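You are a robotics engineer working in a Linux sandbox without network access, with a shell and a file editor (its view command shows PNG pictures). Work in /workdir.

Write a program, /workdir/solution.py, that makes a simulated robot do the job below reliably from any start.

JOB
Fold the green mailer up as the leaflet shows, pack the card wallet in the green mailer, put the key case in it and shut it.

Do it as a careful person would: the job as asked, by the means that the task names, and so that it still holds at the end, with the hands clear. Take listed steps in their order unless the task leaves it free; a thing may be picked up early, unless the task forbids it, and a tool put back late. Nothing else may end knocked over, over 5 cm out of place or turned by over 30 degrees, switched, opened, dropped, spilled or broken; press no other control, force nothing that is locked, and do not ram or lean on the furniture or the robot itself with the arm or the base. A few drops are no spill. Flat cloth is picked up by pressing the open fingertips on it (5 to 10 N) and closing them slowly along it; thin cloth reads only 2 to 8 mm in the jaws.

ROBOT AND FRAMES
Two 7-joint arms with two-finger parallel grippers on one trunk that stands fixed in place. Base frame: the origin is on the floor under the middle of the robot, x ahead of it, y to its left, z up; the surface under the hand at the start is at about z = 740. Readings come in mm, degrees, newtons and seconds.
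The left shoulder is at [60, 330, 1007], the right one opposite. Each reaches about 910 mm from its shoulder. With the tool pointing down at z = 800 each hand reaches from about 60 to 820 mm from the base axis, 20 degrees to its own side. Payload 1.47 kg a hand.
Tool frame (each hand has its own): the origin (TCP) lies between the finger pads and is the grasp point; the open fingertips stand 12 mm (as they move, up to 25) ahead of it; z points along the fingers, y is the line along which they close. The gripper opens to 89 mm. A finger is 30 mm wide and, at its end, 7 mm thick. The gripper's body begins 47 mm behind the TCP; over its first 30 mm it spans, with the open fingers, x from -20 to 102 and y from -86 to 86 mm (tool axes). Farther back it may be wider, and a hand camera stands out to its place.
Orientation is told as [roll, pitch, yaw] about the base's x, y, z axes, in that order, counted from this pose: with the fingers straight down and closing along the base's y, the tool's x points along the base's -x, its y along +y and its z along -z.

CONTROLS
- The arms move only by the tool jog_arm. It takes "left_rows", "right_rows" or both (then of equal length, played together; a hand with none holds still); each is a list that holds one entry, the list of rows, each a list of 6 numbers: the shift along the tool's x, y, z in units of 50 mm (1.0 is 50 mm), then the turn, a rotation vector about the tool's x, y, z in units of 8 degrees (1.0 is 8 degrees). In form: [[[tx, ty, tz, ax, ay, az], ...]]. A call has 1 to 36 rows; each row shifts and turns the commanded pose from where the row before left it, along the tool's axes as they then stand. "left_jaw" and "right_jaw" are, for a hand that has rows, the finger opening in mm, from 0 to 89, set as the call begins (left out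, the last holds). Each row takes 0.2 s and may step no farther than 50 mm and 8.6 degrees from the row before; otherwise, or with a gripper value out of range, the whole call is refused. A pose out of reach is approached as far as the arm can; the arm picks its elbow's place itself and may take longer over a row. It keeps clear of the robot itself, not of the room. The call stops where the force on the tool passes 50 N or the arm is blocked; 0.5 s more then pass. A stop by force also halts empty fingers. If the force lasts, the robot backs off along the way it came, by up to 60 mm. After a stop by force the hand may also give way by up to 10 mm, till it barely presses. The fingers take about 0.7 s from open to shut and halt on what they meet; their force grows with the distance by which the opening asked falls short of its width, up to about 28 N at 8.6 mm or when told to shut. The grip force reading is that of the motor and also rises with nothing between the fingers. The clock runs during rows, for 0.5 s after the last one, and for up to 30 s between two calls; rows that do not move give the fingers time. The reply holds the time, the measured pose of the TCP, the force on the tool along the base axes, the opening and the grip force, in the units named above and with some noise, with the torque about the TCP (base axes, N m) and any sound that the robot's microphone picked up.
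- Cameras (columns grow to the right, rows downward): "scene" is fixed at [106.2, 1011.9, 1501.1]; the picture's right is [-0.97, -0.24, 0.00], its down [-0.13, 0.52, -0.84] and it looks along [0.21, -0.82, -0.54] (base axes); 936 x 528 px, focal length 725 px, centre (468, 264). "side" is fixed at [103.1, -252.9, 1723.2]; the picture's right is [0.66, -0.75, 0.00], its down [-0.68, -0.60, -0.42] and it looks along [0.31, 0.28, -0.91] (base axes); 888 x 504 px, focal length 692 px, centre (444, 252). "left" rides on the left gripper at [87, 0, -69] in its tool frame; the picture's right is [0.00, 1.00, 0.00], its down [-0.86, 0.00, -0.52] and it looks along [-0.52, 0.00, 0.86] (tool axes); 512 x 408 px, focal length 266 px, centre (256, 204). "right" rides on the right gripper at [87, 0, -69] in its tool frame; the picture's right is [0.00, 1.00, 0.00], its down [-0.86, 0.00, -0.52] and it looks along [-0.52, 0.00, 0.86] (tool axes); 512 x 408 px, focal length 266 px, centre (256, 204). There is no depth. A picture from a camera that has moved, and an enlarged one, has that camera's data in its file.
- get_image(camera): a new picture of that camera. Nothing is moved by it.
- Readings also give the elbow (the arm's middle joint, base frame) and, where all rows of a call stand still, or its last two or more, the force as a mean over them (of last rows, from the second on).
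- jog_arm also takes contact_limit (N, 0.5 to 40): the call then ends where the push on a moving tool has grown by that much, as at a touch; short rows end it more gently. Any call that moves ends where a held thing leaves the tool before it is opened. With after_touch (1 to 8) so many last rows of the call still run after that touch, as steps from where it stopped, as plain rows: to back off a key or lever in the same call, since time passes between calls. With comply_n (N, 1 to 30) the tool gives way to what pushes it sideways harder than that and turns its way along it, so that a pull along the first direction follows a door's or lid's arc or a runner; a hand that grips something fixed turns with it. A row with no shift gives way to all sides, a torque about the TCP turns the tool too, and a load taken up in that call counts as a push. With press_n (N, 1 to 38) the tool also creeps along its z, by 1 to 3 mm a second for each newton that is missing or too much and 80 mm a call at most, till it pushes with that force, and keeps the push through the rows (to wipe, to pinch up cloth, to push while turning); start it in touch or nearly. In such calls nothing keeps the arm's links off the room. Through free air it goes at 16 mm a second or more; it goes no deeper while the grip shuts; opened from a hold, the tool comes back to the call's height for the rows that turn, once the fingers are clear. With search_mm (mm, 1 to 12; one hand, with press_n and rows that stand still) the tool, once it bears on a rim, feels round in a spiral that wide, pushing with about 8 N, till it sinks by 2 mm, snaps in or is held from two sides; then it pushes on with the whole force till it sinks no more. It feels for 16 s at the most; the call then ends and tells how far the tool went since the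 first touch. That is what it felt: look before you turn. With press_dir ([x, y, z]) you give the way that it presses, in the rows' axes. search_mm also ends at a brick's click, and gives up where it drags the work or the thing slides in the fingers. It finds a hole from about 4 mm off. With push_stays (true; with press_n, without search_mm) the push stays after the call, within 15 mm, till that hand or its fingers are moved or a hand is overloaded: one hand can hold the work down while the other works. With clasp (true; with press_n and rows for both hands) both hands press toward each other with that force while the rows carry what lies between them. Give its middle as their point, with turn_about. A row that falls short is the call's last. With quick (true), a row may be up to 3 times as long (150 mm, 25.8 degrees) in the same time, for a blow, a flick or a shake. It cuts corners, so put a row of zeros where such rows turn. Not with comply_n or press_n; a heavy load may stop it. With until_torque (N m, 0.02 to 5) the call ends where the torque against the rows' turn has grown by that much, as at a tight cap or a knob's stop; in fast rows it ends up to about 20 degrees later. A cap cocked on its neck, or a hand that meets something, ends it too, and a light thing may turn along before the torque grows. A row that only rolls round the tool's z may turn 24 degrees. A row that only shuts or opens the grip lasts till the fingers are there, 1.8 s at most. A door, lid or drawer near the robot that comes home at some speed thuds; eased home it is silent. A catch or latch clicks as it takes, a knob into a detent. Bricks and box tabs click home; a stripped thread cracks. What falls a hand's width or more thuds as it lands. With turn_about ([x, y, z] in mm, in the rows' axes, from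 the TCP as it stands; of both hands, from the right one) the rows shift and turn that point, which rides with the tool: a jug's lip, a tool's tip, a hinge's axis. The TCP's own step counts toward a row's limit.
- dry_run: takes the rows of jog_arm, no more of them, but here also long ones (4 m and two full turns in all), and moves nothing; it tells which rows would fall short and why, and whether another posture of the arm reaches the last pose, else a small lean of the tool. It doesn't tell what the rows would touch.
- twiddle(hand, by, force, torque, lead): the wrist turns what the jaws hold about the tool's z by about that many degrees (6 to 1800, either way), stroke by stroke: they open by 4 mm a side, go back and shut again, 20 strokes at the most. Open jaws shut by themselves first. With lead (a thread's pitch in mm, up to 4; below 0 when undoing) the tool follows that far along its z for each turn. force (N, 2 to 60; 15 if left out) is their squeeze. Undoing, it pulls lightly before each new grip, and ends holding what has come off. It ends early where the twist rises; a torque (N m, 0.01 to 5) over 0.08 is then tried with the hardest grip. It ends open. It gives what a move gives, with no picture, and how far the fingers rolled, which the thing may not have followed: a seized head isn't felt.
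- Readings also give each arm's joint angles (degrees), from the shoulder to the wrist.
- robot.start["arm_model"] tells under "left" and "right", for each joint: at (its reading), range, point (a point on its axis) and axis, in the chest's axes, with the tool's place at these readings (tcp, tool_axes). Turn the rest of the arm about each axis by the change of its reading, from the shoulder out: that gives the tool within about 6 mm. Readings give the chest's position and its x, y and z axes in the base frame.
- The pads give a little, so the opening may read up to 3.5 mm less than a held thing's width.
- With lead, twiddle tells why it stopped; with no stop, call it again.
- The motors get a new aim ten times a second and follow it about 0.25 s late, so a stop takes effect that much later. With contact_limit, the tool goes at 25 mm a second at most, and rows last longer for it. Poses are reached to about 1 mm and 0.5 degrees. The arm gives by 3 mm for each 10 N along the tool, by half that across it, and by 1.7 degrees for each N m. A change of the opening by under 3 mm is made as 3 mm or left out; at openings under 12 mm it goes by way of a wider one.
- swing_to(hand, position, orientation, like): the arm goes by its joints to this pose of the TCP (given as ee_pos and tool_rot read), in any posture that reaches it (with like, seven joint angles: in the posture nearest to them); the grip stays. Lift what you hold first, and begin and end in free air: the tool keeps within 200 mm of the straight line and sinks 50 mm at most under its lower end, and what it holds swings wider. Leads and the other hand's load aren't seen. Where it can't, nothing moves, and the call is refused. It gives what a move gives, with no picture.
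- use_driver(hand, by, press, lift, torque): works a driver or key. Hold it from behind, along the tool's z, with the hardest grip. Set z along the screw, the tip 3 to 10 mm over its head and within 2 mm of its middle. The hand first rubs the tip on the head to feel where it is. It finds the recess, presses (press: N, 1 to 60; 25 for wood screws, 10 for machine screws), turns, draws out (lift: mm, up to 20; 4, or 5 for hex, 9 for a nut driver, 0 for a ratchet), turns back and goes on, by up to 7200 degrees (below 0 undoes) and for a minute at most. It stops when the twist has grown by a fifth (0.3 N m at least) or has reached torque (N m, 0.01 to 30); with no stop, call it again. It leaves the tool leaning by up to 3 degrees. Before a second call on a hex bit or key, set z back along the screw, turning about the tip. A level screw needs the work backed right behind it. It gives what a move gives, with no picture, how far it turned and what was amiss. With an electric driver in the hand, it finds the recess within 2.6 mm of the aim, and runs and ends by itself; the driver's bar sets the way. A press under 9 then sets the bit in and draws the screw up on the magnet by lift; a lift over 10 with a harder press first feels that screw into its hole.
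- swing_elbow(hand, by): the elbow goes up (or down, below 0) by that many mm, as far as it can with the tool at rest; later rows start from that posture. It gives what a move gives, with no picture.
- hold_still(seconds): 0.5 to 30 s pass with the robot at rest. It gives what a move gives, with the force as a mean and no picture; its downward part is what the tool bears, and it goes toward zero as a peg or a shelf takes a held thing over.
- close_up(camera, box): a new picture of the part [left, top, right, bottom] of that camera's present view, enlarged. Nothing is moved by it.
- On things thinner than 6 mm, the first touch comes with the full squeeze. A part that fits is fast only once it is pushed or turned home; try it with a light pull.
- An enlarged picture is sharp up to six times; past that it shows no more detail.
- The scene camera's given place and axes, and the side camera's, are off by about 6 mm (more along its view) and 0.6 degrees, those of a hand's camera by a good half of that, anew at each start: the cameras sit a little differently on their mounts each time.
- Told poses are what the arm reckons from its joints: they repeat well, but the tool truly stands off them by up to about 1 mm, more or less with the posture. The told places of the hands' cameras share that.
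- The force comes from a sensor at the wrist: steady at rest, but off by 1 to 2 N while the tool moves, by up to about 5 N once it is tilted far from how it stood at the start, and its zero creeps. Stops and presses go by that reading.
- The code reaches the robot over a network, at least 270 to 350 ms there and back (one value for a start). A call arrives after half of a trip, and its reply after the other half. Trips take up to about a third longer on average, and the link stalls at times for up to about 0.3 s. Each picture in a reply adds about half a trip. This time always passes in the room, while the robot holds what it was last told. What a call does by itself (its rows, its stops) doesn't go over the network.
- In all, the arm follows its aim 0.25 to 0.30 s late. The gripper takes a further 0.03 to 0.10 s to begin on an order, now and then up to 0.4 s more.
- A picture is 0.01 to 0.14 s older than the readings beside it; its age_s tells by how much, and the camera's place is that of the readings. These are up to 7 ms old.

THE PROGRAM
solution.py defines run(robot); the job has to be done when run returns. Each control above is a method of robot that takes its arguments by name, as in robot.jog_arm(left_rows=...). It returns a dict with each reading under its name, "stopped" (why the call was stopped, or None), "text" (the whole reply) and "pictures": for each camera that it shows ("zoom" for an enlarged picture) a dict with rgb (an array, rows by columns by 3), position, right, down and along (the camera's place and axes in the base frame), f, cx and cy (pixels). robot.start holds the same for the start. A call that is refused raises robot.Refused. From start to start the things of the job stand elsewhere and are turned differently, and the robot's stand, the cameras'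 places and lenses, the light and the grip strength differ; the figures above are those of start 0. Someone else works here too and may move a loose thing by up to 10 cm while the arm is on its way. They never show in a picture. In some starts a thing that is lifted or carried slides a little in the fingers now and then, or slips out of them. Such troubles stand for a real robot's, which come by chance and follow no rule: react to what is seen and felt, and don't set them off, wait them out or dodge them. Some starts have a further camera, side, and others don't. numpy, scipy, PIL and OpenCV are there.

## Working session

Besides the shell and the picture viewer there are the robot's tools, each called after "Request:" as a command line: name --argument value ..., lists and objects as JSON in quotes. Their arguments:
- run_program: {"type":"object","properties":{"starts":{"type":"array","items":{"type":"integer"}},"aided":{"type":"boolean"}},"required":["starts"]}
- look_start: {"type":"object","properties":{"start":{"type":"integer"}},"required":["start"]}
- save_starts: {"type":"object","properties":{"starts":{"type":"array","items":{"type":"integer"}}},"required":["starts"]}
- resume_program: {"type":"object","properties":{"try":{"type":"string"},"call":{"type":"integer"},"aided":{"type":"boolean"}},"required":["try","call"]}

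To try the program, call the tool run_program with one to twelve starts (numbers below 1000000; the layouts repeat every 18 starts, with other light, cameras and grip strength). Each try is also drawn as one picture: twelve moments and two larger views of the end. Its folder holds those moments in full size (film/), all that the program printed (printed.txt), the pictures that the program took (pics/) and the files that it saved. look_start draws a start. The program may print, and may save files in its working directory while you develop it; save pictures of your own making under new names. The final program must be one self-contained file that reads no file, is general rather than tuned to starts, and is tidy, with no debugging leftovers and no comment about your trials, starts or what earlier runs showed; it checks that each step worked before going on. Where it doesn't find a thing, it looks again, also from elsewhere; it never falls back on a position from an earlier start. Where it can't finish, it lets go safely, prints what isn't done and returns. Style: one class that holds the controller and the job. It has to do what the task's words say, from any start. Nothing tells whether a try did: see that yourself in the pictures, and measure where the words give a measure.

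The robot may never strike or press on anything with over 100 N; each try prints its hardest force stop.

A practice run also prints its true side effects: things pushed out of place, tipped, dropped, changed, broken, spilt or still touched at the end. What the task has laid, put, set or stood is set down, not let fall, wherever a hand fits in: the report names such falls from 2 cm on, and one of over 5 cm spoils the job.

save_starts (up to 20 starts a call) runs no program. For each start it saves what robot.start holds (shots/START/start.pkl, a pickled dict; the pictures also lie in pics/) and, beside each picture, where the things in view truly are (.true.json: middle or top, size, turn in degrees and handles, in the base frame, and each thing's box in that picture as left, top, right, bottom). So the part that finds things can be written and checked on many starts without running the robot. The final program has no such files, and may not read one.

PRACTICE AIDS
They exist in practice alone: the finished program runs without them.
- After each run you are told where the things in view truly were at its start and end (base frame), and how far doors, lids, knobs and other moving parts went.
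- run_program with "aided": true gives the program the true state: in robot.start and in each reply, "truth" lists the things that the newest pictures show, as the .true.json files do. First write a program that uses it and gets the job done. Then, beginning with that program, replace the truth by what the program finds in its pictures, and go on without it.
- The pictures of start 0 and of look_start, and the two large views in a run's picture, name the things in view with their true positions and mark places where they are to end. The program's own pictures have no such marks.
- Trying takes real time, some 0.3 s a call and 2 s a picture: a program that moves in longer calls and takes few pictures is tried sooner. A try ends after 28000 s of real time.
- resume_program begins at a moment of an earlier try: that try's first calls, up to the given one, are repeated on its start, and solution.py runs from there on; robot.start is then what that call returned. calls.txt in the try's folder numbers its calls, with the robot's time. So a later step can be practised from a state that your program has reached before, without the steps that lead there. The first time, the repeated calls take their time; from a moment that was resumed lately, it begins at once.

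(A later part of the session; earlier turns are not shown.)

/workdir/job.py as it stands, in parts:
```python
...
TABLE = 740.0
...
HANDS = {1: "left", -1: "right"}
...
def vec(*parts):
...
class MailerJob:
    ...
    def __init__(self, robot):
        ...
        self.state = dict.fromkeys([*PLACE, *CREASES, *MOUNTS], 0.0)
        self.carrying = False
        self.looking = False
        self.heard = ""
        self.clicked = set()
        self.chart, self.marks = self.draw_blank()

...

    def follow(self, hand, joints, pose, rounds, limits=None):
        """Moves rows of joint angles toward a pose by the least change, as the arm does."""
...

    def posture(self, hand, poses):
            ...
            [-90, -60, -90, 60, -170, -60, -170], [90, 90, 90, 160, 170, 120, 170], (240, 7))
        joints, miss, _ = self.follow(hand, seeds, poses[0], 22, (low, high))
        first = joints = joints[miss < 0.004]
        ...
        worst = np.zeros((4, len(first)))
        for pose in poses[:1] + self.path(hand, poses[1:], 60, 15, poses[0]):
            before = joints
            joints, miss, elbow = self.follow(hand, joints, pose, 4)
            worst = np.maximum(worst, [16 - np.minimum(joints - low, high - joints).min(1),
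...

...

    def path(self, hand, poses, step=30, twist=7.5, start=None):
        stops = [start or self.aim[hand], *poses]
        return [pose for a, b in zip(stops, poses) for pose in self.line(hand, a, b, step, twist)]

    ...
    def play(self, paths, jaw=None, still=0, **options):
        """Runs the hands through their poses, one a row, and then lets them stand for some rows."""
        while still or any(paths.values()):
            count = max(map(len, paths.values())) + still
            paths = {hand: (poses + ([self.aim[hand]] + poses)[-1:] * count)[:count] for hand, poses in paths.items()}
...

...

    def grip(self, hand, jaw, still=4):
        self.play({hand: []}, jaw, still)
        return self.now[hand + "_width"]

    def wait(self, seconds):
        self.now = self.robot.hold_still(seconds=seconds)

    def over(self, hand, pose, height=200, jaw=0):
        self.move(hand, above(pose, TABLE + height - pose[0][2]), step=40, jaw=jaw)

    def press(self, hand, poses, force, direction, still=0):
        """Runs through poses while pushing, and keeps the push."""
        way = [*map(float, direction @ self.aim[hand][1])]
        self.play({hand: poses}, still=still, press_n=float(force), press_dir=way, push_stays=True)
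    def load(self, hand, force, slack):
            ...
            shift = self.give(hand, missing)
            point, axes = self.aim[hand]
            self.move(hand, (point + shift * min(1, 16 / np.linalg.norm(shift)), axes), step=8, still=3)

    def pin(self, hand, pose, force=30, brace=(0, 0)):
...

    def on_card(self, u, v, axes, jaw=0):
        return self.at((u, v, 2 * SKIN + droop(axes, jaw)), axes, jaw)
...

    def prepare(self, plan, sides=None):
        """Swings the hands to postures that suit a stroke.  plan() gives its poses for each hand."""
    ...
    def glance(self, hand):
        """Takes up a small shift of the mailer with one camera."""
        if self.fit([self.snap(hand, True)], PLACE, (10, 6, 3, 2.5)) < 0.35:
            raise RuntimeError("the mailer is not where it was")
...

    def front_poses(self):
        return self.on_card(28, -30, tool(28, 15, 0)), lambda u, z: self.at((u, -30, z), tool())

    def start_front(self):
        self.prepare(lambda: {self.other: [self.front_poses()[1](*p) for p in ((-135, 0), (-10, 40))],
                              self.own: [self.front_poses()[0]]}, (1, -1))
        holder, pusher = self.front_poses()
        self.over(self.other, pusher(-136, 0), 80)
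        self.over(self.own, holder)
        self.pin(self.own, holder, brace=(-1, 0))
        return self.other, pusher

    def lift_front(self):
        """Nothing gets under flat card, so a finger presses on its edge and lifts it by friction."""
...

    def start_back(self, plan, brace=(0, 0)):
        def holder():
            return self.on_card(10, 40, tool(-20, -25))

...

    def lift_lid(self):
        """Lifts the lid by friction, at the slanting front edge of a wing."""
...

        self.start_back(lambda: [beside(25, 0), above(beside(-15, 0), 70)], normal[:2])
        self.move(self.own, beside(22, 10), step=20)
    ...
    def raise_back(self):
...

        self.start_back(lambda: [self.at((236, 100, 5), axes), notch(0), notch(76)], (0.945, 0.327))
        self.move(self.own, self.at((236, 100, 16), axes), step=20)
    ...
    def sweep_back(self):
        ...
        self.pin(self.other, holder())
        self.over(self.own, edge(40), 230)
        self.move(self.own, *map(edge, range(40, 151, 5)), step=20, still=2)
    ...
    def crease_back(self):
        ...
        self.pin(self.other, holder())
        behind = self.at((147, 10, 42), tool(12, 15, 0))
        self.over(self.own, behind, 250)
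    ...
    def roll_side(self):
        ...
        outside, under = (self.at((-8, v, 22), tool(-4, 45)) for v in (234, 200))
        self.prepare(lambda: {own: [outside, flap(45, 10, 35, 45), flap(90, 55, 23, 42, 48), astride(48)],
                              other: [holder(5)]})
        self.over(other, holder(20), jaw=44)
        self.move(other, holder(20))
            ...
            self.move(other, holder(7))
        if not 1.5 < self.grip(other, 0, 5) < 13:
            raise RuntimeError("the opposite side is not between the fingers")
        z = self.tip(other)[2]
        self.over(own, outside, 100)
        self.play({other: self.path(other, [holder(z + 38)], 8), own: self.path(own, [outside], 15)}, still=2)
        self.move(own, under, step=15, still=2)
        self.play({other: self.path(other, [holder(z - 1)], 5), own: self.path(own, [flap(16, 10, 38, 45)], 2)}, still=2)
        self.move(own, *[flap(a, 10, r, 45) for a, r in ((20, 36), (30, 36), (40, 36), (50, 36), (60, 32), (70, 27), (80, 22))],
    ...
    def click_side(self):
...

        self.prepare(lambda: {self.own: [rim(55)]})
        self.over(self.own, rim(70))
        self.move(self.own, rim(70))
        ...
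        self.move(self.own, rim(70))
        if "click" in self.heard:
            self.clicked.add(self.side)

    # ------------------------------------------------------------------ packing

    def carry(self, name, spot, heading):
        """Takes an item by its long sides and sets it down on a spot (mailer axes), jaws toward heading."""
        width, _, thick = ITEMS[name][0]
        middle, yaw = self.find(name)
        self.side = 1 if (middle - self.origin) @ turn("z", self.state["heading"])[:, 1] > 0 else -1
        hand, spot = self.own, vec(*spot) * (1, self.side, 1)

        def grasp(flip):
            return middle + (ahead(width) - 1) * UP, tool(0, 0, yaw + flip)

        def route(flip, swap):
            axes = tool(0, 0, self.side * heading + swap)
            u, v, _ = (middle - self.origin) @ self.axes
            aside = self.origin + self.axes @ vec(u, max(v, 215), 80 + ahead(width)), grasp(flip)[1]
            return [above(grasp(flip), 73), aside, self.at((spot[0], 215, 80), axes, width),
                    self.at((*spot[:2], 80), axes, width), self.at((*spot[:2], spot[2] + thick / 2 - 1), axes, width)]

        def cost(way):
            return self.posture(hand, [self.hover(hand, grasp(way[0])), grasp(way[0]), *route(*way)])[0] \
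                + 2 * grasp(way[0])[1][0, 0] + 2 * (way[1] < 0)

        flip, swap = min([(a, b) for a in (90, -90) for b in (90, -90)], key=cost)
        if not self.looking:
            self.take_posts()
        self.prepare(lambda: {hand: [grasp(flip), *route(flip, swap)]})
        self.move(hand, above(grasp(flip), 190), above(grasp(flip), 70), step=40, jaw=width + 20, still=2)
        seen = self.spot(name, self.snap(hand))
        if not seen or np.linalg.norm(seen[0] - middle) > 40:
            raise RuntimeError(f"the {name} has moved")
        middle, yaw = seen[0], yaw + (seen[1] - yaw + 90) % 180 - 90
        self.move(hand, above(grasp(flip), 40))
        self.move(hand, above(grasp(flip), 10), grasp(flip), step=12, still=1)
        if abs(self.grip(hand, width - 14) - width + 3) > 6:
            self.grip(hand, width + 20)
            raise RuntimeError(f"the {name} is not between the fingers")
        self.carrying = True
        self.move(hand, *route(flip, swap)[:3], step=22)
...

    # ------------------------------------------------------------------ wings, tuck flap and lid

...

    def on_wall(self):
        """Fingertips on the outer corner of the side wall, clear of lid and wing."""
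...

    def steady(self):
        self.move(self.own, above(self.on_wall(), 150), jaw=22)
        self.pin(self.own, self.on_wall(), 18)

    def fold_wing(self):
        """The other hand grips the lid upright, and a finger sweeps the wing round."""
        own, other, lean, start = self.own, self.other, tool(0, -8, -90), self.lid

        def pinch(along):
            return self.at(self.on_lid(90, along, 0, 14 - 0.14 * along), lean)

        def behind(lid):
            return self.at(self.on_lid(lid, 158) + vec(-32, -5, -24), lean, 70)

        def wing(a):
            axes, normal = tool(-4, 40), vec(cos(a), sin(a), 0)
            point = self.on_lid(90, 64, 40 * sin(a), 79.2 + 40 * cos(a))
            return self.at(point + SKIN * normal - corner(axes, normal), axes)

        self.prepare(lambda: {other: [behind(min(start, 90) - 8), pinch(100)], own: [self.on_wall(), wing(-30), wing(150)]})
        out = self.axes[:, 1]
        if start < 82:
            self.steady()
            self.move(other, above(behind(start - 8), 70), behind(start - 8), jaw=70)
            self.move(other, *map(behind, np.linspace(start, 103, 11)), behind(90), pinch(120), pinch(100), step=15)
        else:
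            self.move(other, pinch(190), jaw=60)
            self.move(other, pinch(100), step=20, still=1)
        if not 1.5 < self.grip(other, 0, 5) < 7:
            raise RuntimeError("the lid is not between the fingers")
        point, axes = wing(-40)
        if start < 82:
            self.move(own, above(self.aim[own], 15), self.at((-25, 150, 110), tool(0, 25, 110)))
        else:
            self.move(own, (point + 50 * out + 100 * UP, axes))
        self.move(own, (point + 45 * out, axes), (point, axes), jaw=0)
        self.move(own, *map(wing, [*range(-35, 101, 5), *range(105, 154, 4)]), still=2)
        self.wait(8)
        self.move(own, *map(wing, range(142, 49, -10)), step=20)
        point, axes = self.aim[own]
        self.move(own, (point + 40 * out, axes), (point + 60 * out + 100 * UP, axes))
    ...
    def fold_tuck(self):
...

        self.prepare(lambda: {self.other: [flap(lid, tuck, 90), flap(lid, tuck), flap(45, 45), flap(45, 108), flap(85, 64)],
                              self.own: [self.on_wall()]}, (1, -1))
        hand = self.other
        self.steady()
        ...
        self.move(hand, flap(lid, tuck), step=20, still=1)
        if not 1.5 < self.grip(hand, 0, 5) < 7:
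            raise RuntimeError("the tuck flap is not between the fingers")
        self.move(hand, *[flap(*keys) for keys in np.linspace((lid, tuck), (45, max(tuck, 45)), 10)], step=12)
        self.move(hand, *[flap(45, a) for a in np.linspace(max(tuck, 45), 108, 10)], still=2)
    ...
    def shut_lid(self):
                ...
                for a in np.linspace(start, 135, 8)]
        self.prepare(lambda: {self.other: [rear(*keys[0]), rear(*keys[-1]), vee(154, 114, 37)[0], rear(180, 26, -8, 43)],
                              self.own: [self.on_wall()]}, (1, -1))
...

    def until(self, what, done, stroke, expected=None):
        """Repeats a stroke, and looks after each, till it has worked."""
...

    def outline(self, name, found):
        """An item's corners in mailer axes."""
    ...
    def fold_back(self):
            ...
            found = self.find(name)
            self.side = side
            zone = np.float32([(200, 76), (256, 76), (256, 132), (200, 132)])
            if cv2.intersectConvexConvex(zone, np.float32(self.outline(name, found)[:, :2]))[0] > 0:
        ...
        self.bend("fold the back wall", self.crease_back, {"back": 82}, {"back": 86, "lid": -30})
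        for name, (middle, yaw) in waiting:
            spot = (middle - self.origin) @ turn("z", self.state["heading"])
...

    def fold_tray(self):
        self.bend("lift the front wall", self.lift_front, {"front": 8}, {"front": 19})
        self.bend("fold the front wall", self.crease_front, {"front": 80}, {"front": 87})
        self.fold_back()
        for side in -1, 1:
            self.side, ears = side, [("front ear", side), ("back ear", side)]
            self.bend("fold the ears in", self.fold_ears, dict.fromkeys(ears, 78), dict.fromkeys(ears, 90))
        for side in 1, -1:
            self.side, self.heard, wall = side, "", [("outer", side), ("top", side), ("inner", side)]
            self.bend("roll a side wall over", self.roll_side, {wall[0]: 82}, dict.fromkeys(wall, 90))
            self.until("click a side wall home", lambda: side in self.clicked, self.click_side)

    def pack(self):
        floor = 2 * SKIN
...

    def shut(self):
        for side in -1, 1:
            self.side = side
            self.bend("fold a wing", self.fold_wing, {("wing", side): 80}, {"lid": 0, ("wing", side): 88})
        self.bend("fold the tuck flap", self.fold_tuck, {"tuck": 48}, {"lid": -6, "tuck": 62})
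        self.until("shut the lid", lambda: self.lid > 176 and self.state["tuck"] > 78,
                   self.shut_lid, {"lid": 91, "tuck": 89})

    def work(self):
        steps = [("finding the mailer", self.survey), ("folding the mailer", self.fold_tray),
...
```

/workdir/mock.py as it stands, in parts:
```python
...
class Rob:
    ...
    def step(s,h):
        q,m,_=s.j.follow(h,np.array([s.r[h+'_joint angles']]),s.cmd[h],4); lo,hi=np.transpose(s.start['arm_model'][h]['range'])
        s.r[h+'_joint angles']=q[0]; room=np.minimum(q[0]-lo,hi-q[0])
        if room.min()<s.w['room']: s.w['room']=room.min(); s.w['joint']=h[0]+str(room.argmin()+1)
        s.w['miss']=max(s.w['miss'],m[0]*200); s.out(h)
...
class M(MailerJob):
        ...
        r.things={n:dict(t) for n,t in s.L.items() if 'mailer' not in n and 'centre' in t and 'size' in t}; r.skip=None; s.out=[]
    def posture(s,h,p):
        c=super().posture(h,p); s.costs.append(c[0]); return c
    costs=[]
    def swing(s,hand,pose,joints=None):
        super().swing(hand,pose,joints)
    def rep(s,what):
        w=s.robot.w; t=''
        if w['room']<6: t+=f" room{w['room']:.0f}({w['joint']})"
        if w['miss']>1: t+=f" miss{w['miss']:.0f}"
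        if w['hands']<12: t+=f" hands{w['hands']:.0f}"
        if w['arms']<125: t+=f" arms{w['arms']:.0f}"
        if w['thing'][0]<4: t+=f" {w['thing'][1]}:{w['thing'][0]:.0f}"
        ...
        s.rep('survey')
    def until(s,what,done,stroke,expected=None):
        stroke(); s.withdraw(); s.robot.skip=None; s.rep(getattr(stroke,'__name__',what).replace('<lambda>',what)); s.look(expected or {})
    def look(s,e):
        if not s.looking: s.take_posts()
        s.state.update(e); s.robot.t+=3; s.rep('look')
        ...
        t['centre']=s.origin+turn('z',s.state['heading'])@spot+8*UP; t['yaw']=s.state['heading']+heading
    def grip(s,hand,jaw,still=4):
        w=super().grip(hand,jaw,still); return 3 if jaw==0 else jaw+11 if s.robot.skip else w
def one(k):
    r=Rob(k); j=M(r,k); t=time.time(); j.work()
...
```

```bash
cd /workdir && time OMP_NUM_THREADS=1 python3 mock.py 2>&1 | grep -v ^done | sed 's/pack the key case-1: card wallet:3 | //'
```

```text
0 th30 x333 y-56 t958 calls338 cpu9 | crease_front+1: hands6 arms124 | fold_ears+1: room-5(l5) | roll_side+1: room-8(l5) | fold_wing+1: room2(l4) | fold_tuck+1: room-3(r4) miss1
1 th-27 x362 y-48 t961 calls339 cpu9 | crease_front+1: hands5 arms123 | crease_back-1: hands10 | fold_ears-1: room-18(r7) | fold_wing-1: room-12(r7) | fold_wing+1: room-41(l7) | fold_tuck+1: room-25(r7) | shut_lid-1: room-6(l7)
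2 th-33 x367 y10 t957 calls338 cpu8 | crease_front+1: hands5 arms121 | crease_back-1: hands11 | fold_ears-1: room-42(r7) | roll_side+1: room-30(l7) | roll_side-1: room-5(r5) | fold_wing-1: room0(r4) | fold_wing+1: room-43(l7)
3 th22 x373 y-58 t958 calls338 cpu8 | crease_front+1: hands6 arms124 | crease_back+1: hands11 | fold_ears+1: room1(l4) | roll_side-1: room-37(r7) | fold_wing+1: room-22(l7) | fold_tuck+1: room4(r5) miss2
4 th-31 x361 y86 t955 calls338 cpu8 | lift_front+1: arms123 | crease_front+1: hands4 arms114 | crease_back-1: room6(l7) hands12 | roll_side+1: room-21(l7) | roll_side-1: room-1(r4) | fold_wing+1: room3(l2)
5 th21 x435 y107 t967 calls340 cpu10 | crease_front+1: hands6 arms122 | crease_back+1: hands9 | roll_side-1: key case:2 | fold_wing-1: room2(r7) | shut_lid-1: room-25(l7)
6 th4 x318 y-7 t968 calls340 cpu9 | crease_front+1: hands6 arms123 | lift_lid+1: miss3 | raise_back+1: miss3 | crease_back+1: hands10 | fold_ears-1: room2(r5) | fold_ears+1: room1(l5) | pack the key case-1: card wallet:3
7 th22 x451 y-2 t1044 calls372 cpu10 | crease_front+1: hands6 arms123 | crease_back+1: hands9 | fold_ears+1: room2(l4) | roll_side-1: room-2(r7) | pack the key case-1: card wallet:3
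8 th-12 x338 y-3 t960 calls338 cpu9 | crease_front+1: hands6 arms122 | crease_back-1: hands9 | fold_ears-1: room-20(r7) | fold_wing-1: room-11(r7) | fold_tuck+1: room-70(r7)
9 th8 x379 y-17 t969 calls340 cpu9 | crease_front+1: hands6 arms123 | crease_back+1: hands10 | fold_ears+1: room-12(l7) | fold_tuck+1: room-86(r7) miss12
10 th21 x362 y-4 t967 calls340 cpu9 | crease_front+1: hands6 arms123 | crease_back+1: hands11 | fold_ears+1: room-15(l7) | roll_side-1: room5(r5) key case:2 | click_side-1: miss12 | fold_tuck+1: miss1
11 th3 x359 y15 t962 calls339 cpu9 | crease_front+1: hands6 arms123 | crease_back+1: hands9 | fold_ears+1: room4(l5) | shut_lid+1: room-8(r7)
12 th-19 x315 y-13 t961 calls339 cpu9 | crease_front+1: hands5 arms122 | crease_back-1: hands10 | fold_ears-1: room-20(r7) | roll_side-1: room-11(l7) miss1 | fold_tuck+1: room-35(r7)
13 th0 x447 y29 t966 calls340 cpu9 | crease_front+1: hands5 arms123 | crease_back-1: hands6 | fold_wing-1: room-36(r7) | fold_wing+1: room-42(l7)
14 th-13 x418 y-25 t967 calls340 cpu9 | crease_front+1: hands6 arms123 | crease_back-1: hands8 | fold_wing+1: room-40(l7) | shut_lid+1: room-26(r7)
15 th18 x319 y-57 t960 calls338 cpu9 | crease_front+1: hands6 arms124 | lift_lid+1: room-9(r1) miss7 | raise_back+1: room-9(r1) miss7 | crease_back+1: hands11 | fold_ears+1: room-6(l4) | roll_side+1: room5(l4) | pack the key case-1: card wallet:3
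16 th-15 x433 y20 t955 calls338 cpu8 | crease_front+1: hands5 arms122 | crease_back-1: hands7 | fold_ears-1: room-15(r7) | fold_wing-1: room-22(r7) | fold_wing+1: room-40(l7) | shut_lid-1: room-7(l7)
17 th37 x478 y4 t1045 calls372 cpu10 | crease_front+1: hands6 arms124 | crease_back+1: hands11 | fold_ears-1: miss23 | fold_ears+1: room6(l1) | roll_side-1: room6(r7) | fold_wing-1: room-7(r7) | fold_wing+1: room-22(l7)
real	1m23.020s
user	2m40.007s
sys	0m0.220s
```

```bash
cd /workdir && python3 - <<'E'
s=open('mock.py').read()
s=s.replace("""        super().swing(hand,pose,joints)
""","""        super().swing(hand,pose,joints)
        if joints is not None: s.robot.w['cost']=max(s.robot.w['cost'],s.known.get(tuple(joints),0))
""").replace("s.costs.append(c[0]); return c\n    costs=[]","s.known[tuple(c[1])]=c[0]; return c\n    known={}")
s=s.replace("        if w['miss']>1:","        if w['cost']>10: t+=f\" cost{w['cost']:.0f}\"\n        if w['miss']>1:")
s=s.replace("w['hands']<12","w['hands']<4").replace("w['arms']<125","w['arms']<118")
s=s.replace("s.w['joint']=h[0]+str(room.argmin()+1)","s.w['joint']=h[0]+str(room.argmin()+1)+'@'+str([f.lineno for f in inspect.stack(0) if f.filename=='<string>' and f.function not in('play','move','over','press','pin','until','work','bend','fold_tray','shut','pack','fold_back','shift','swing','<lambda>')][:1])")
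open('mock.py','w').write(s)
E
OMP_NUM_THREADS=1 python3 mock.py 2>&1 | grep -v ^done | sed 's/pack the key case-1: card wallet:3 | //'; grep -n "def withdraw\|def fold_wing\|def fold_ears\|def roll_side\|def fold_tuck\|def shut_lid\|def click_side" job.py
```

```text
0 th30 x333 y-56 t958 calls338 cpu9 | fold_ears+1: room-5(l5@[798]) cost13 | roll_side+1: room-8(l5@[838]) cost30 | fold_wing+1: room2(l4@[966]) | fold_tuck+1: room-3(r4@[373]) miss1
1 th-27 x362 y-48 t961 calls339 cpu9 | fold_ears-1: room-18(r7@[373]) cost19 | roll_side+1: cost14 | roll_side-1: cost17 | fold_wing-1: room-12(r7@[373]) | fold_wing+1: room-41(l7@[966]) | fold_tuck+1: room-25(r7@[987]) | shut_lid-1: room-6(l7@[1018])
2 th-33 x367 y10 t957 calls338 cpu9 | fold_ears-1: room-42(r7@[373]) cost20 | roll_side+1: room-30(l7@[373]) | roll_side-1: room-5(r5@[838]) cost26 | fold_wing-1: room0(r4@[966]) | fold_wing+1: room-43(l7@[962])
3 th22 x373 y-58 t958 calls338 cpu9 | fold_ears+1: room1(l4@[797]) cost14 | roll_side+1: cost11 | roll_side-1: room-37(r7@[373]) | fold_wing+1: room-22(l7@[373]) | fold_tuck+1: room4(r5@[987]) miss2
4 th-31 x361 y86 t955 calls338 cpu9 | crease_front+1: arms114 | crease_back-1: room6(l7@[373]) | roll_side+1: room-21(l7@[373]) | roll_side-1: room-1(r4@[837]) cost23 | fold_wing+1: room3(l2@[962])
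5 th21 x435 y107 t967 calls340 cpu10 | roll_side-1: cost11 key case:2 | fold_wing-1: room2(r7@[966]) | shut_lid-1: room-25(l7@[1018])
6 th4 x318 y-7 t968 calls340 cpu10 | lift_lid+1: miss3 | raise_back+1: miss3 | fold_ears-1: room2(r5@[798]) cost11 | fold_ears+1: room1(l5@[799]) cost13 | fold_tuck+1: cost13
7 th22 x451 y-2 t1044 calls372 cpu12 | fold_ears+1: room2(l4@[797]) | roll_side-1: room-2(r7@[373]) cost13 | shut_lid+1: cost12
8 th-12 x338 y-3 t960 calls338 cpu10 | fold_ears-1: room-20(r7@[373]) cost15 | fold_wing-1: room-11(r7@[373]) | fold_tuck+1: room-70(r7@[987])
9 th8 x379 y-17 t969 calls340 cpu10 | fold_ears+1: room-12(l7@[373]) cost11 | fold_tuck+1: room-86(r7@[987]) miss12
10 th21 x362 y-4 t967 calls340 cpu10 | fold_ears+1: room-15(l7@[373]) cost19 | roll_side+1: cost10 | roll_side-1: room5(r5@[373]) cost10 key case:2 | click_side-1: miss12 | fold_tuck+1: miss1
11 th3 x359 y15 t962 calls339 cpu10 | fold_ears+1: room4(l5@[799]) | fold_tuck+1: cost11 | shut_lid+1: room-8(r7@[1018])
12 th-19 x315 y-13 t961 calls339 cpu10 | fold_ears-1: room-20(r7@[373]) cost21 | roll_side-1: room-11(l7@[373]) cost19 miss1 | fold_tuck+1: room-35(r7@[987])
13 th0 x447 y29 t966 calls340 cpu10 | fold_wing-1: room-36(r7@[966]) | fold_wing+1: room-42(l7@[966]) | shut_lid+1: cost12
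14 th-13 x418 y-25 t967 calls340 cpu10 | fold_wing+1: room-40(l7@[966]) | shut_lid+1: room-26(r7@[1018])
15 th18 x319 y-57 t960 calls338 cpu10 | lift_lid+1: room-9(r1@[705]) miss7 | raise_back+1: room-9(r1@[705]) miss7 | fold_ears+1: room-6(l4@[797]) cost23 | roll_side+1: room5(l4@[841]) cost17 | pack the key case-1: card wallet:3
16 th-15 x433 y20 t955 calls338 cpu10 | fold_ears-1: room-15(r7@[373]) | roll_side+1: cost14 | fold_wing-1: room-22(r7@[373]) | fold_wing+1: room-40(l7@[964]) | shut_lid-1: room-7(l7@[1018])
17 th37 x478 y4 t1045 calls372 cpu11 | fold_ears-1: miss23 | fold_ears+1: room6(l1@[799]) | roll_side+1: cost11 | roll_side-1: room6(r7@[373]) | fold_wing-1: room-7(r7@[961]) cost17 | fold_wing+1: room-22(l7@[373])
358:    def withdraw(self):
778:    def fold_ears(self):
804:    def roll_side(self):
855:    def click_side(self):
930:    def fold_wing(self):
970:    def fold_tuck(self):
993:    def shut_lid(self):
```

```bash
cd /workdir && cp job.py job_v0.py
python3 - <<'E'
s=open('job.py').read()
def rep(a,b,n=1):
    global s
    assert s.count(a)>=1,a
    if n: assert s.count(a)==n,(s.count(a),a)
    s=s.replace(a,b)
def between(a,b,new):
    global s
    i=s.index(a); j=s.index(b,i); s=s[:i]+new+s[j:]
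rep('''        self.carrying = False
        self.looking = False
''','''        self.script = None          # while a stroke is rehearsed: each hand's poses
        self.carrying = False
        self.looking = False
''')
rep('''        for pose in poses[:1] + self.path(hand, poses[1:], 60, 15, poses[0]):
            before = joints
''','''        last = None
        for pose in poses:
            if last and np.linalg.norm(pose[0] - last[0]) / 25 + np.linalg.norm(pose[1] - last[1]) / 0.2 < 1:
                continue
            before, last = joints, pose
''')
rep('''    def path(self, hand, poses, step=30, twist=7.5, start=None):
        stops = [start or self.aim[hand], *poses]
''','''    def path(self, hand, poses, step=30, twist=7.5):
        if self.script is not None and hand not in self.script:
            self.aim[hand] = self.hover(hand, poses[0])
            self.script[hand] = [self.aim[hand]]
        stops = [self.aim[hand], *poses]
''')
rep('''        while still or any(paths.values()):
''','''        if self.script is not None:
            for hand, poses in paths.items():
                self.script[hand] += poses
                self.aim[hand] = self.script[hand][-1]
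            return
        while still or any(paths.values()):
''')
between('    def grip(self','    def over(','''    def grip(self, hand, jaw, still=4):
        self.play({hand: []}, jaw, still)

    def pinch(self, hand, what, least, most, jaw=0):
        self.grip(hand, jaw, 5)
        if self.script is None and not least < self.now[hand + "_width"] < most:
            raise RuntimeError(f"{what} is not between the fingers")

    def wait(self, seconds):
        if self.script is None:
            self.now = self.robot.hold_still(seconds=seconds)

''')
between('    def prepare(self','    def withdraw(','''    def perform(self, stroke, sides=None, *options):
        """Rehearses a stroke in its variants, swings the hands to the postures that suit the best one,
        and does it."""
        choices = []
        for variant in itertools.product(sides or [self.side], *options):
            self.side, self.script = variant[0], {}
            stroke(*variant[1:])
            for hand in self.script:
                self.move(hand, self.lifted(self.aim[hand]))
            runs, self.script = self.script, None
            starts = [(hand, poses[0], *self.posture(hand, poses)) for hand, poses in runs.items()]
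            choices.append((sum(start[2] for start in starts) + len(choices), variant, starts))
            if min(choice[0] for choice in choices) < len(choices) + 2:
                break
        _, variant, starts = min(choices, key=lambda choice: choice[0])
        self.side, self.looking = variant[0], False
        self.settle()
        for hand, pose, _, joints in starts:
            self.swing(hand, pose, joints)
        stroke(*variant[1:])

    @staticmethod
    def lifted(pose):
        return vec(*pose[0][:2], max(pose[0][2], TABLE + 220)), pose[1]

''')
rep('''                point, axes = self.aim[hand]
                top = vec(*point[:2], max(point[2], TABLE + 240)), axes
''','''                top = self.lifted(self.aim[hand])
''')
between('    def front_poses(','    def lift_front(','''    def start_front(self):
        def pusher(u, z):
            return self.at((u, -30, z), tool())

        self.over(self.other, pusher(-136, 0), 80)
        self.hold(self.own, self.on_card(28, -30, tool(28, 15, 0)), brace=(-1, 0))
        return self.other, pusher

''')
rep('''    def on_card(self''','''    def hold(self, hand, pose, force=30, brace=(0, 0), jaw=0):
        self.over(hand, pose, jaw=jaw)
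        self.pin(hand, pose, force, brace)

    def on_card(self''')
between('    def start_back(','    def lift_lid(','''    def start_back(self, pose, brace):
        self.over(self.own, pose, 80)
        self.hold(self.other, self.on_card(10, 40, tool(-20, -25)), 27, brace)

''')
rep('self.start_back(lambda: [beside(25, 0), above(beside(-15, 0), 70)], normal[:2])','self.start_back(beside(25, 0), normal[:2])')
rep('self.start_back(lambda: [self.at((236, 100, 5), axes), notch(0), notch(76)], (0.945, 0.327))','self.start_back(self.at((236, 100, 5), axes), (0.945, 0.327))')
between('''        def holder():
            return self.on_card(0, -165''','        self.over(self.own, edge(40)','''        self.hold(self.other, self.on_card(0, -165, tool(0, -20, -90), 70), jaw=70)
''')
between('''        def holder():
            return self.on_card(-20, 10''','        behind = self.at(','''        self.hold(self.other, self.on_card(-20, 10, tool(-14, -10)))
''')
between('    def fold_ears(','    def roll_side(','''    def fold_ear(self, end):
        """Sweeps the front (-1) or back (1) ear far inward, low down so that its wall is not pulled over."""
        back = end > 0

        def ear(a):
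            axes = tool(end * np.interp(a, [0, 40, 120], (6, -3, -7) if back else (10, 0, -6)),
                        np.interp(a, [60, 140], (42, 40) if back else (38, 30)), 182)
            radius = np.interp(a, [80, 100, 125, 150], (44, 22, 25, 38) if back else (44, 42, 42, 42))
            normal = vec(end * cos(a), sin(a), 0)
            point = vec(end * (54 - radius * sin(a)), 87.2 + radius * cos(a), 0) + SKIN * normal - corner(axes, normal)
            return self.at((*point[:2], 8 + droop(axes)), axes)

        self.hold(self.other, self.on_card(-8, -35, tool(-4, -10, 248)))
        point, axes = ear(-40)
        out = self.axes @ vec(end / 2, 1, 0)
        self.over(self.own, (point + 35 * out, axes), 130)
        self.move(self.own, (point + 25 * out + 25 * UP, axes), (point + 10 * out, axes), (point, axes))
        self.move(self.own, *map(ear, range(-35, 156, 5)), still=2)
        self.wait(10)
        point, axes = self.aim[self.own]
        self.move(self.own, (point - 45 * axes[:, 2], axes), (point - 60 * axes[:, 2] + 60 * out, axes))

''')
between('        self.prepare(lambda: {own: [outside','        self.over(other, holder(20)','')
between('        if not 1.5 < self.grip(other, 0, 5) < 13:','        self.over(own, outside','''        self.pinch(other, "the opposite side", 1.5, 13)
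''')
rep('holder(z + 38)','holder(45)'); rep('holder(z - 1)','holder(6)')
rep('''        self.prepare(lambda: {self.own: [rim(55)]})
''','')
rep('''        if "click" in self.heard:
            self.clicked.add(self.side)
''','')
rep('''        self.clicked = set()
''','')
between('    def carry(self','    # ------------------------------------------------------------------ wings','''    def carry(self, name, spot, heading):
        """Takes an item by its long sides and sets it down on a spot (mailer axes), jaws toward heading."""
        width, _, thick = ITEMS[name][0]
        middle, yaw = self.find(name)
        side = 1 if (middle - self.origin) @ turn("z", self.state["heading"])[:, 1] > 0 else -1
        spot = vec(*spot) * (1, side, 1)

        def stroke(flip, swap):
            hand, axes = self.own, tool(0, 0, side * heading + swap)
            grasp = middle + (ahead(width) - 1) * UP, tool(0, 0, yaw + flip)
            self.move(hand, above(grasp, 190), above(grasp, 70), step=40, jaw=width + 20, still=2)
            if self.script is None:
                seen = self.spot(name, self.snap(hand))
                if not seen or np.linalg.norm(seen[0] - middle) > 45:
                    raise RuntimeError(f"the {name} has moved")
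                grasp = grasp[0] + seen[0] - middle, turn("z", (seen[1] - yaw + 90) % 180 - 90) @ grasp[1]
            self.move(hand, above(grasp, 40))
            self.move(hand, above(grasp, 10), grasp, step=12, still=1)
            self.pinch(hand, f"the {name}", width - 9, width + 3, width - 14)
            self.carrying = True
            u, v, _ = (middle - self.origin) @ self.axes
            aside = self.origin + self.axes @ vec(u, max(v, 215), 80 + ahead(width)), grasp[1]
            self.move(hand, above(grasp, 73), aside, self.at((spot[0], 215, 80), axes, width), step=22)
            self.glance(self.other)
            top, bottom = (self.at((*spot[:2], z), axes, width) for z in (80, spot[2] + thick / 2 - 1))
            self.move(hand, top, above(bottom, 22), step=15, still=2)
            self.move(hand, above(bottom, -3), step=2, contact_limit=3)
            self.carrying = False
            self.move(hand, above(self.aim[hand], 1), jaw=width + 6, still=3)
            self.move(hand, top, step=15)

        if not self.looking:
            self.take_posts()
        self.perform(stroke, [side], sorted((90, -90), key=lambda flip: cos(yaw + flip)), (90, -90))

''')
rep('''        if self.fit([self.snap(hand, True)], PLACE''','''        if self.script is None and self.fit([self.snap(hand, True)], PLACE''')
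between('    def on_wall(self','    def fold_tuck(','''    def steady(self):
        """Presses on the outer corner of the side wall, clear of lid and wing."""
        axes = tool(0, 15, 90)
        pose = self.at(vec(-20, 91.5, 61) + 10 * axes[:, 0], axes, 22)
        self.move(self.own, above(pose, 150), jaw=22)
        self.pin(self.own, pose, 18)

    def stand_lid(self):
        """Pushes the lid forward past the upright, where it then stays."""
        def behind(lid):
            return self.at(self.on_lid(lid, 158) + vec(-32, -5, -24), tool(0, -8, -90), 70)

        self.steady()
        self.move(self.other, above(behind(self.lid - 8), 70), behind(self.lid - 8), jaw=70)
        self.move(self.other, *map(behind, np.linspace(self.lid, 112, 12)), step=15, still=2)
        self.wait(5)
        self.move(self.other, behind(100), behind(85), above(behind(85), 60), step=15)

    def fold_wing(self):
        """The other hand grips the lid upright, and a finger sweeps the wing round."""
        own, other = self.own, self.other

        def edge(lid, along):
            return self.at(self.on_lid(lid, along, 0, 14 - 0.14 * along), tool(0, -8, -90))

        def wing(a):
            axes, normal = tool(-4, 40), vec(cos(a), sin(a), 0)
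            point = self.on_lid(90, 64, 40 * sin(a), 79.2 + 40 * cos(a))
            return self.at(point + SKIN * normal - corner(axes, normal), axes)

        self.move(other, edge(self.lid, 190), jaw=70)
        self.move(other, edge(self.lid, 135), edge(90, 120), edge(90, 100), step=20, still=1)
        self.pinch(other, "the lid", 1.5, 7)
        (point, axes), out = wing(-40), self.axes[:, 1]
        self.move(own, (point + 50 * out + 100 * UP, axes), (point + 45 * out, axes), (point, axes), jaw=0)
        self.move(own, *map(wing, [*range(-35, 101, 5), *range(105, 154, 4)]), still=2)
        self.wait(8)
        self.move(own, *map(wing, range(142, 49, -10)), step=20)
        point, axes = self.aim[own]
        self.move(own, (point + 40 * out, axes), (point + 60 * out + 100 * UP, axes))
        self.grip(other, 40, 3)
        self.move(other, edge(90, 190))

''')
between('        self.prepare(lambda: {self.other: [flap(lid','        hand = self.other','')
between('        if not 1.5 < self.grip(hand, 0, 5) < 7:','        self.move(hand, *[flap(*keys)','''        self.pinch(hand, "the tuck flap", 1.5, 7)
''')
between('        self.prepare(lambda: {self.other: [rear','        hand = self.other','')
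between('    def until(self','    def outline(','''    def until(self, what, done, action, expected=None):
        """Repeats an action, and looks after each, till it has worked."""
        for _ in range(4):
            if done():
                return
            try:
                action()
            except (RuntimeError, self.robot.Refused) as trouble:
                print(f"while trying to {what}: {trouble}")
            self.withdraw()
            self.look(expected or {})
        if not done():
            raise RuntimeError(f"could not {what}")

    def bend(self, what, stroke, sides, least, expected, *options):
        """Repeats a stroke till the first of the expected creases stands at least at this angle."""
        self.until(what, lambda: self.state[next(iter(expected))] >= least,
                   lambda: self.perform(stroke, sides, *options), expected)

''')
between('''        self.side = side
        self.until("lift the lid"''','        for name, (middle, yaw) in waiting','''        self.until("lift the lid", lambda: self.lid > 8, lambda: self.perform(self.lift_lid, [side]), {"back": 3, "lid": 17})
        self.bend("raise the back wall", self.raise_back, [side], 20, {"back": 33, "lid": 20})
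        self.bend("sweep the back wall over", self.sweep_back, [side, -side], 55, {"back": 68, "lid": 20})
        self.bend("fold the back wall", self.crease_back, [side, -side], 82, {"back": 86, "lid": -30})
''')
between('    def fold_tray(','    def pack(','''    def fold_tray(self):
        self.bend("lift the front wall", self.lift_front, HANDS, 8, {"front": 19})
        self.bend("fold the front wall", self.crease_front, HANDS, 80, {"front": 87})
        self.fold_back()
        for side, (end, ear) in itertools.product((-1, 1), ((-1, "front ear"), (1, "back ear"))):
            self.bend(f"fold a {ear} in", self.fold_ear, [side], 78, {(ear, side): 90}, [end])
        for side in 1, -1:
            self.heard, wall = "", [("outer", side), ("top", side), ("inner", side)]
            self.bend("roll a side wall over", self.roll_side, [side], 82, dict.fromkeys(wall, 90))
            self.until("click a side wall home", lambda: "click" in self.heard, lambda: self.perform(self.click_side, [side]))

''')
between('    def shut(self','    def work(','''    def shut(self):
        for side in -1, 1:
            self.until("stand the lid up", lambda: self.lid > 76, lambda: self.perform(self.stand_lid, HANDS), {"lid": 0})
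            self.bend("fold a wing", self.fold_wing, [side], 80, {("wing", side): 88, "lid": 0})
        self.bend("fold the tuck flap", self.fold_tuck, HANDS, 48, {"tuck": 62, "lid": -6})
        self.until("shut the lid", lambda: self.lid > 176 and self.state["tuck"] > 78,
                   lambda: self.perform(self.shut_lid, HANDS), {"lid": 91, "tuck": 89})

''')
open('job.py','w').write(s)
m=open('mock.py').read()
i=m.index('    def until('); j=m.index('    def look(')
m=m[:i]+'''    def until(s,what,done,stroke,expected=None):
        if 'stand' in what and done(): return
        stroke(); s.robot.skip=None; w=dict(s.robot.w); s.withdraw(); s.robot.w=w; s.rep(what.replace(' the ',' ').replace(' a ',' ')); s.look(expected or {})
'''+m[j:]
i=m.index('    def grip('); j=m.index('def one(')
m=m[:i]+'''    def pinch(s,hand,what,a,b,jaw=0): s.grip(hand,jaw,5)
'''+m[j:]
m=m.replace("'play','move'","'play','hold','perform','move'")
open('mock.py','w').write(m)
E
OMP_NUM_THREADS=1 python3 mock.py 2>&1 | grep -v ^done | sed 's/pack key case-1: card wallet:3 | //'
```

```text
0 th30 x333 y-56 t1028 calls365 cpu13 | fold back wall+1: room-0(r7@[776]) | fold front ear in+1: room5(l4@[804]) cost12 | fold back ear in+1: cost10 | roll side wall over+1: room-10(l5@[841]) cost28 | shut lid+1: room-2(r7@[997])
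1 th-27 x362 y-48 t1031 calls366 cpu14 | fold front ear in-1: room-8(r5@[806]) cost30 | roll side wall over+1: cost14 | roll side wall over-1: cost16 | pack key case-1: card wallet:3
2 th-33 x367 y10 t1025 calls365 cpu12 | fold front ear in-1: room-4(r4@[804]) cost24 | fold back ear in-1: cost10 | roll side wall over+1: cost10 | roll side wall over-1: room-5(r5@[841]) cost25 | pack key case-1: card wallet:3
3 th22 x373 y-58 t1026 calls365 cpu12 | fold front ear in+1: room1(l4@[804]) cost18 | roll side wall over+1: cost11 | pack key case-1: card wallet:3
4 th-31 x361 y86 t1025 calls365 cpu12 | fold front wall+1: arms115 | roll side wall over+1: miss1 | roll side wall over-1: room-1(r4@[840]) cost23 | pack key case-1: card wallet:3
5 th21 x435 y107 t1035 calls367 cpu13 | fold front ear in+1: cost13 | roll side wall over-1: key case:2 | pack key case-1: card wallet:3
6 th4 x318 y-7 t1031 calls366 cpu12 | fold front ear in-1: cost13 | fold front ear in+1: room2(l5@[]) cost20 | pack key case-1: card wallet:3
7 th22 x451 y-2 t1104 calls398 cpu13 | fold front ear in+1: cost14 | roll side wall over-1: room-2(r7@[841]) cost21 | shut lid+1: room1(r7@[997])
8 th-12 x338 y-3 t1025 calls365 cpu12 | fold front ear in-1: room2(r4@[805]) cost20 | fold tuck flap+1: cost11
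9 th8 x379 y-17 t1032 calls366 cpu13 | fold front ear in+1: cost14 | pack key case-1: card wallet:3
10 th21 x362 y-4 t1030 calls366 cpu15 | fold front ear in+1: room-14(l5@[806]) cost36 | roll side wall over+1: cost10 | roll side wall over-1: key case:2 | pack key case-1: card wallet:3
11 th3 x359 y15 t1025 calls365 cpu13 | pack key case-1: card wallet:3
12 th-19 x315 y-13 t1029 calls366 cpu13 | fold front ear in-1: room-7(r4@[805]) cost30 | roll side wall over-1: room4(r4@[844]) cost19 | fold tuck flap+1: cost12
13 th0 x447 y29 t1028 calls366 cpu13 | shut lid+1: cost11
14 th-13 x418 y-25 t1029 calls366 cpu12 | pack key case-1: card wallet:3
15 th18 x319 y-57 t1029 calls365 cpu13 | fold front ear in+1: room-7(l4@[804]) cost26 | roll side wall over+1: room3(l5@[841]) cost16 | roll side wall over-1: cost11 | pack key case-1: card wallet:3
16 th-15 x433 y20 t1029 calls366 cpu12 | fold front ear in-1: room1(r4@[804]) cost15 | roll side wall over+1: cost13 | pack key case-1: card wallet:3
17 th37 x478 y4 t1115 calls399 cpu14 | fold back ear in-1: room-54(r4@[806]) cost119 miss24 | fold front ear in+1: room5(l1@[806]) cost11 | roll side wall over+1: cost11 | roll side wall over-1: room4(r7@[850]) cost14 | pack key case-1: card wallet:3
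```

```bash
cd /workdir && cat > t5.py <<'E'
exec(open('mock.py').read().split("def one(")[0])
def trace(k,name,side,args=(),st={},hand=None,every=3):
    r=Rob(k); j=M(r,k); j.survey(); j.state.update(st); j.side=side; j.script={}
    getattr(j,name)(*args)
    for h in j.script: j.move(h,j.lifted(j.aim[h]))
    runs,j.script=j.script,None; h=hand or j.own; c,q=j.posture(h,runs[h]); print(k,name,side,'cost',round(c))
    q=q[None]
    for i,p in enumerate(runs[h]):
        q,m,e=j.follow(h,q,p,4)
        if i%every==0: print('  ',i,(p[0]+p[1][:,2]*24-j.origin)@j.axes,q[0],round(m[0]*200),e[0])
if __name__=='__main__':
    trace(17,'fold_ear',-1,(1,),every=5); trace(10,'fold_ear',1,(-1,),every=5); trace(0,'roll_side',1,every=9)
E
python3 t5.py
```

```text
17 fold_ear -1 cost 119
   0 [-54. 163. 282.] [  4.  27.  -1.  74.  33. 107. 149.] 0 [ 240. -320. 1244.]
   5 [ 68. 154. 161.] [  8.  60.   2.  39.  33. 105. 156.] 0 [ 337. -288. 1108.]
   10 [111. 141.  38.] [  4.  72.  22.  40.  15.  90. 158.] 13 [ 350. -266.  984.]
   15 [ 93. 121.  13.] [ 13.  94.  25.   2.  12. 105. 162.] 0 [ 338. -246.  941.]
   20 [ 75. 128.  13.] [ 14.  99.  25.  -8.  12. 111. 162.] 0 [ 329. -242.  915.]
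   25 [ 55. 133.  12.] [ 16. 107.  26. -24.  13. 115. 161.] 0 [ 310. -235.  875.]
   30 [ 39. 124.  12.] [ 19. 114.  28. -38.  15. 118. 161.] 0 [ 286. -227.  843.]
   35 [ 28. 109.  12.] [ 22. 118.  29. -45.  16. 119. 162.] 0 [ 270. -220.  827.]
   40 [23. 90. 13.] [ 25. 121.  29. -50.  16. 119. 163.] 0 [ 255. -213.  815.]
   45 [17. 80. 13.] [ 27. 124.  29. -55.  17. 119. 164.] 0 [ 243. -210.  806.]
   50 [18. 62. 13.] [ 29. 125.  29. -57.  17. 119. 165.] 0 [ 234. -205.  801.]
   55 [ 27. 109.  51.] [ 22. 117.  28. -49.  16. 122. 164.] 0 [ 274. -215.  834.]
   60 [ 46. 155. 144.] [ 15.  99.  27. -34.  15. 124. 165.] 0 [ 326. -234.  914.]
10 fold_ear 1 cost 36
   0 [-98. 196. 281.] [  18.  -58.    3.  151. -151.  -57.   34.] 0 [-152.  396. 1206.]
   5 [-116.  150.  111.] [  37.  -44.   -2.  175. -135.  -16.   18.] 0 [ -70.  431. 1255.]
   10 [-103.  125.   13.] [ 107.  -21.  -66.  172. -161.   21.   39.] 0 [ 131.  398. 1288.]
   15 [-85. 123.  13.] [ 108.  -21.  -70.  170. -166.   20.   41.] 0 [ 133.  398. 1287.]
   20 [-67. 132.  13.] [ 105.  -23.  -75.  168. -174.   16.   41.] 0 [ 135.  414. 1283.]
   25 [-48. 130.  12.] [ 113.  -27.  -89.  163. -185.   10.   45.] 0 [ 160.  431. 1269.]
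   30 [-34. 118.  12.] [ 120.  -30.  -98.  157. -188.    5.   46.] 0 [ 181.  436. 1257.]
   35 [-23. 101.  12.] [ 129.  -30. -104.  151. -187.    1.   48.] 0 [ 199.  419. 1255.]
   40 [ 1. 82. 13.] [ 140.  -31. -112.  142. -188.   -6.   50.] 0 [ 220.  403. 1247.]
   45 [-6. 66. 13.] [ 149.  -30. -117.  138. -186.   -8.   52.] 0 [ 226.  375. 1250.]
   50 [-20.  54.  12.] [ 156.  -28. -120.  137. -184.   -8.   55.] 0 [ 224.  355. 1254.]
   55 [-45. 144.  64.] [ 101.  -25.  -75.  153. -179.  -16.   45.] 0 [ 131.  432. 1278.]
   60 [-45. 144. 199.] [  72.  -31.  -38.  142. -176.  -41.   55.] 0 [  56.  448. 1280.]
0 roll_side 1 cost 28
   0 [ -8. 234. 283.] [  12.  -62.   -2.  156. -145.  -56.   29.] 0 [-169.  382. 1190.]
   9 [ -8. 234.  34.] [  62.  -44.  -82.  185. -180.    9.    9.] 0 [  12.  530. 1222.]
   18 [ -8. 194.  29.] [  88.  -43.  -84.  181. -168.   25.   13.] 0 [ 104.  526. 1227.]
   27 [ -8. 155.  78.] [  85.  -45.  -64.  178. -140.   21.    2.] 0 [  89.  523. 1231.]
   36 [ -7. 119.  66.] [ 105.  -39.  -74.  170. -144.   27.   11.] 0 [ 154.  486. 1242.]
   45 [-7. 92. 60.] [ 118.  -35.  -80.  164. -140.   27.   14.] 0 [ 179.  446. 1254.]
   54 [-7. 76. 44.] [125.  -9. -76. 155. -60.  14. -45.] 0 [ 121.  328. 1298.]
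   63 [-8. 70. 13.] [ 175.  -20. -118.  140.  -45.   38.  -58.] 0 [ 188.  296. 1273.]
   72 [-18.  87. 112.] [127. -20. -65. 141. -33.  53. -65.] 0 [ 146.  365. 1290.]
```

```bash
cd /workdir && cat > ed.py <<'E'
s=open('job.py').read()
def rep(a,b,n=1):
    global s
    assert s.count(a)>=1,a
    if n: assert s.count(a)==n,(s.count(a),a)
    s=s.replace(a,b)
def between(a,b,new):
    global s
    i=s.index(a); j=s.index(b,i); s=s[:i]+new+s[j:]
def save(): open('job.py','w').write(s)
E
python3 - <<'E'
exec(open('ed.py').read())
between('    def follow(','    def posture(','''    def follow(self, hand, joints, pose, rounds, wrap=False):
        """Moves rows of joint angles toward a pose as the arm does: by the least change within their range."""
        low, high = np.transpose(self.robot.start["arm_model"][hand]["range"] + vec(3, -3))
        for _ in range(rounds):
            tcp, frame, points, axes = self.chain(hand, joints)
            twist = Rotation.from_matrix(pose[1] @ frame.transpose(0, 2, 1)).as_rotvec()
            miss = np.c_[(pose[0] - tcp) / 200, twist]
            lever = np.concatenate([np.cross(axes, tcp[:, None] - points) / 200, axes], 2)
            for _ in range(1 if wrap else 2):
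                square = lever.transpose(0, 2, 1) @ lever + 1e-3 * np.eye(6)
                step = np.degrees(lever @ np.linalg.solve(square, miss[..., None]))[..., 0]
                lever[((joints >= high) & (step > 0)) | ((joints <= low) & (step < 0))] = 0
            joints = joints + step * 25 / np.abs(step).max(1, keepdims=True).clip(25)
            if wrap:
                joints[:, ::2] = (joints[:, ::2] + 180) % 360 - 180
            joints = joints.clip(low, high)
        return joints, np.abs(miss).max(1), points[:, 3]

''')
rep('22, (low, high))','22, True)')
rep('joints, pose, 4)','joints, pose, 5)')
rep('''                        np.interp(a, [60, 140], (42, 40) if back else (38, 30)), 182)''','''                        np.interp(a, [-25, 40, 140], (38, 42, 40) if back else (20, 36, 30)), 182)''')
between('        point, axes = ear(-40)','        self.wait(10)','''        point, axes = ear(-25)
        out = self.axes @ vec(end / 2, 1, 0)
        self.over(self.own, (point + 12 * out, axes), 130)
        self.move(self.own, (point + 8 * out + 25 * UP, axes), (point, axes))
        self.move(self.own, *map(ear, range(-20, 156, 5)), still=2)
''')
save()
E
sed -i "s/w\['room'\]<6/w['room']<3.5/; s/w\['cost'\]>10/w['cost']>16/; s/s.cmd\[h\],4); lo/s.cmd[h],6); lo/" mock.py
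OMP_NUM_THREADS=1 python3 mock.py 2>&1 | grep -v ^done | sed 's/pack key case-1: card wallet:3//'
```

```text
0 th30 x333 y-56 t1024 calls365 cpu14 | fold back wall+1: room3(r7@[779]) | roll side wall over+1: room3(l4@[843]) cost100 miss15 |  | shut lid+1: room3(r7@[1000])
1 th-27 x362 y-48 t1027 calls366 cpu16 | fold front ear in-1: room3(r5@[809]) cost19 | roll side wall over-1: cost16 | 
2 th-33 x367 y10 t1021 calls365 cpu15 | roll side wall over-1: room3(r4@[843]) cost58 miss7 | 
3 th22 x373 y-58 t1022 calls365 cpu14 | 
4 th-31 x361 y86 t1021 calls365 cpu16 | fold front wall+1: arms115 | roll side wall over-1: room3(r4@[843]) cost24 miss3 | 
5 th21 x435 y107 t1031 calls367 cpu16 | roll side wall over-1: key case:2 | 
6 th4 x318 y-7 t1027 calls366 cpu16 | fold front ear in+1: cost17 | 
7 th22 x451 y-2 t1100 calls398 cpu17 | roll side wall over-1: cost19 |  | shut lid+1: room3(r7@[1000])
8 th-12 x338 y-3 t1021 calls365 cpu15 | fold front ear in-1: room3(r5@[809]) cost19 | 
9 th8 x379 y-17 t1028 calls366 cpu14 | 
10 th21 x362 y-4 t1026 calls366 cpu14 | roll side wall over-1: key case:2 | 
11 th3 x359 y15 t1021 calls365 cpu14 | 
12 th-19 x315 y-13 t1025 calls366 cpu15 | fold front ear in-1: room3(r5@[809]) cost19 | roll side wall over-1: cost19 | 
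13 th0 x447 y29 t1024 calls366 cpu15 | 
14 th-13 x418 y-25 t1025 calls366 cpu15 | 
15 th18 x319 y-57 t1025 calls365 cpu15 | roll side wall over+1: room3(l5@[844]) cost16 | 
16 th-15 x433 y20 t1025 calls366 cpu14 | 
17 th37 x478 y4 t1111 calls399 cpu15 | 
```

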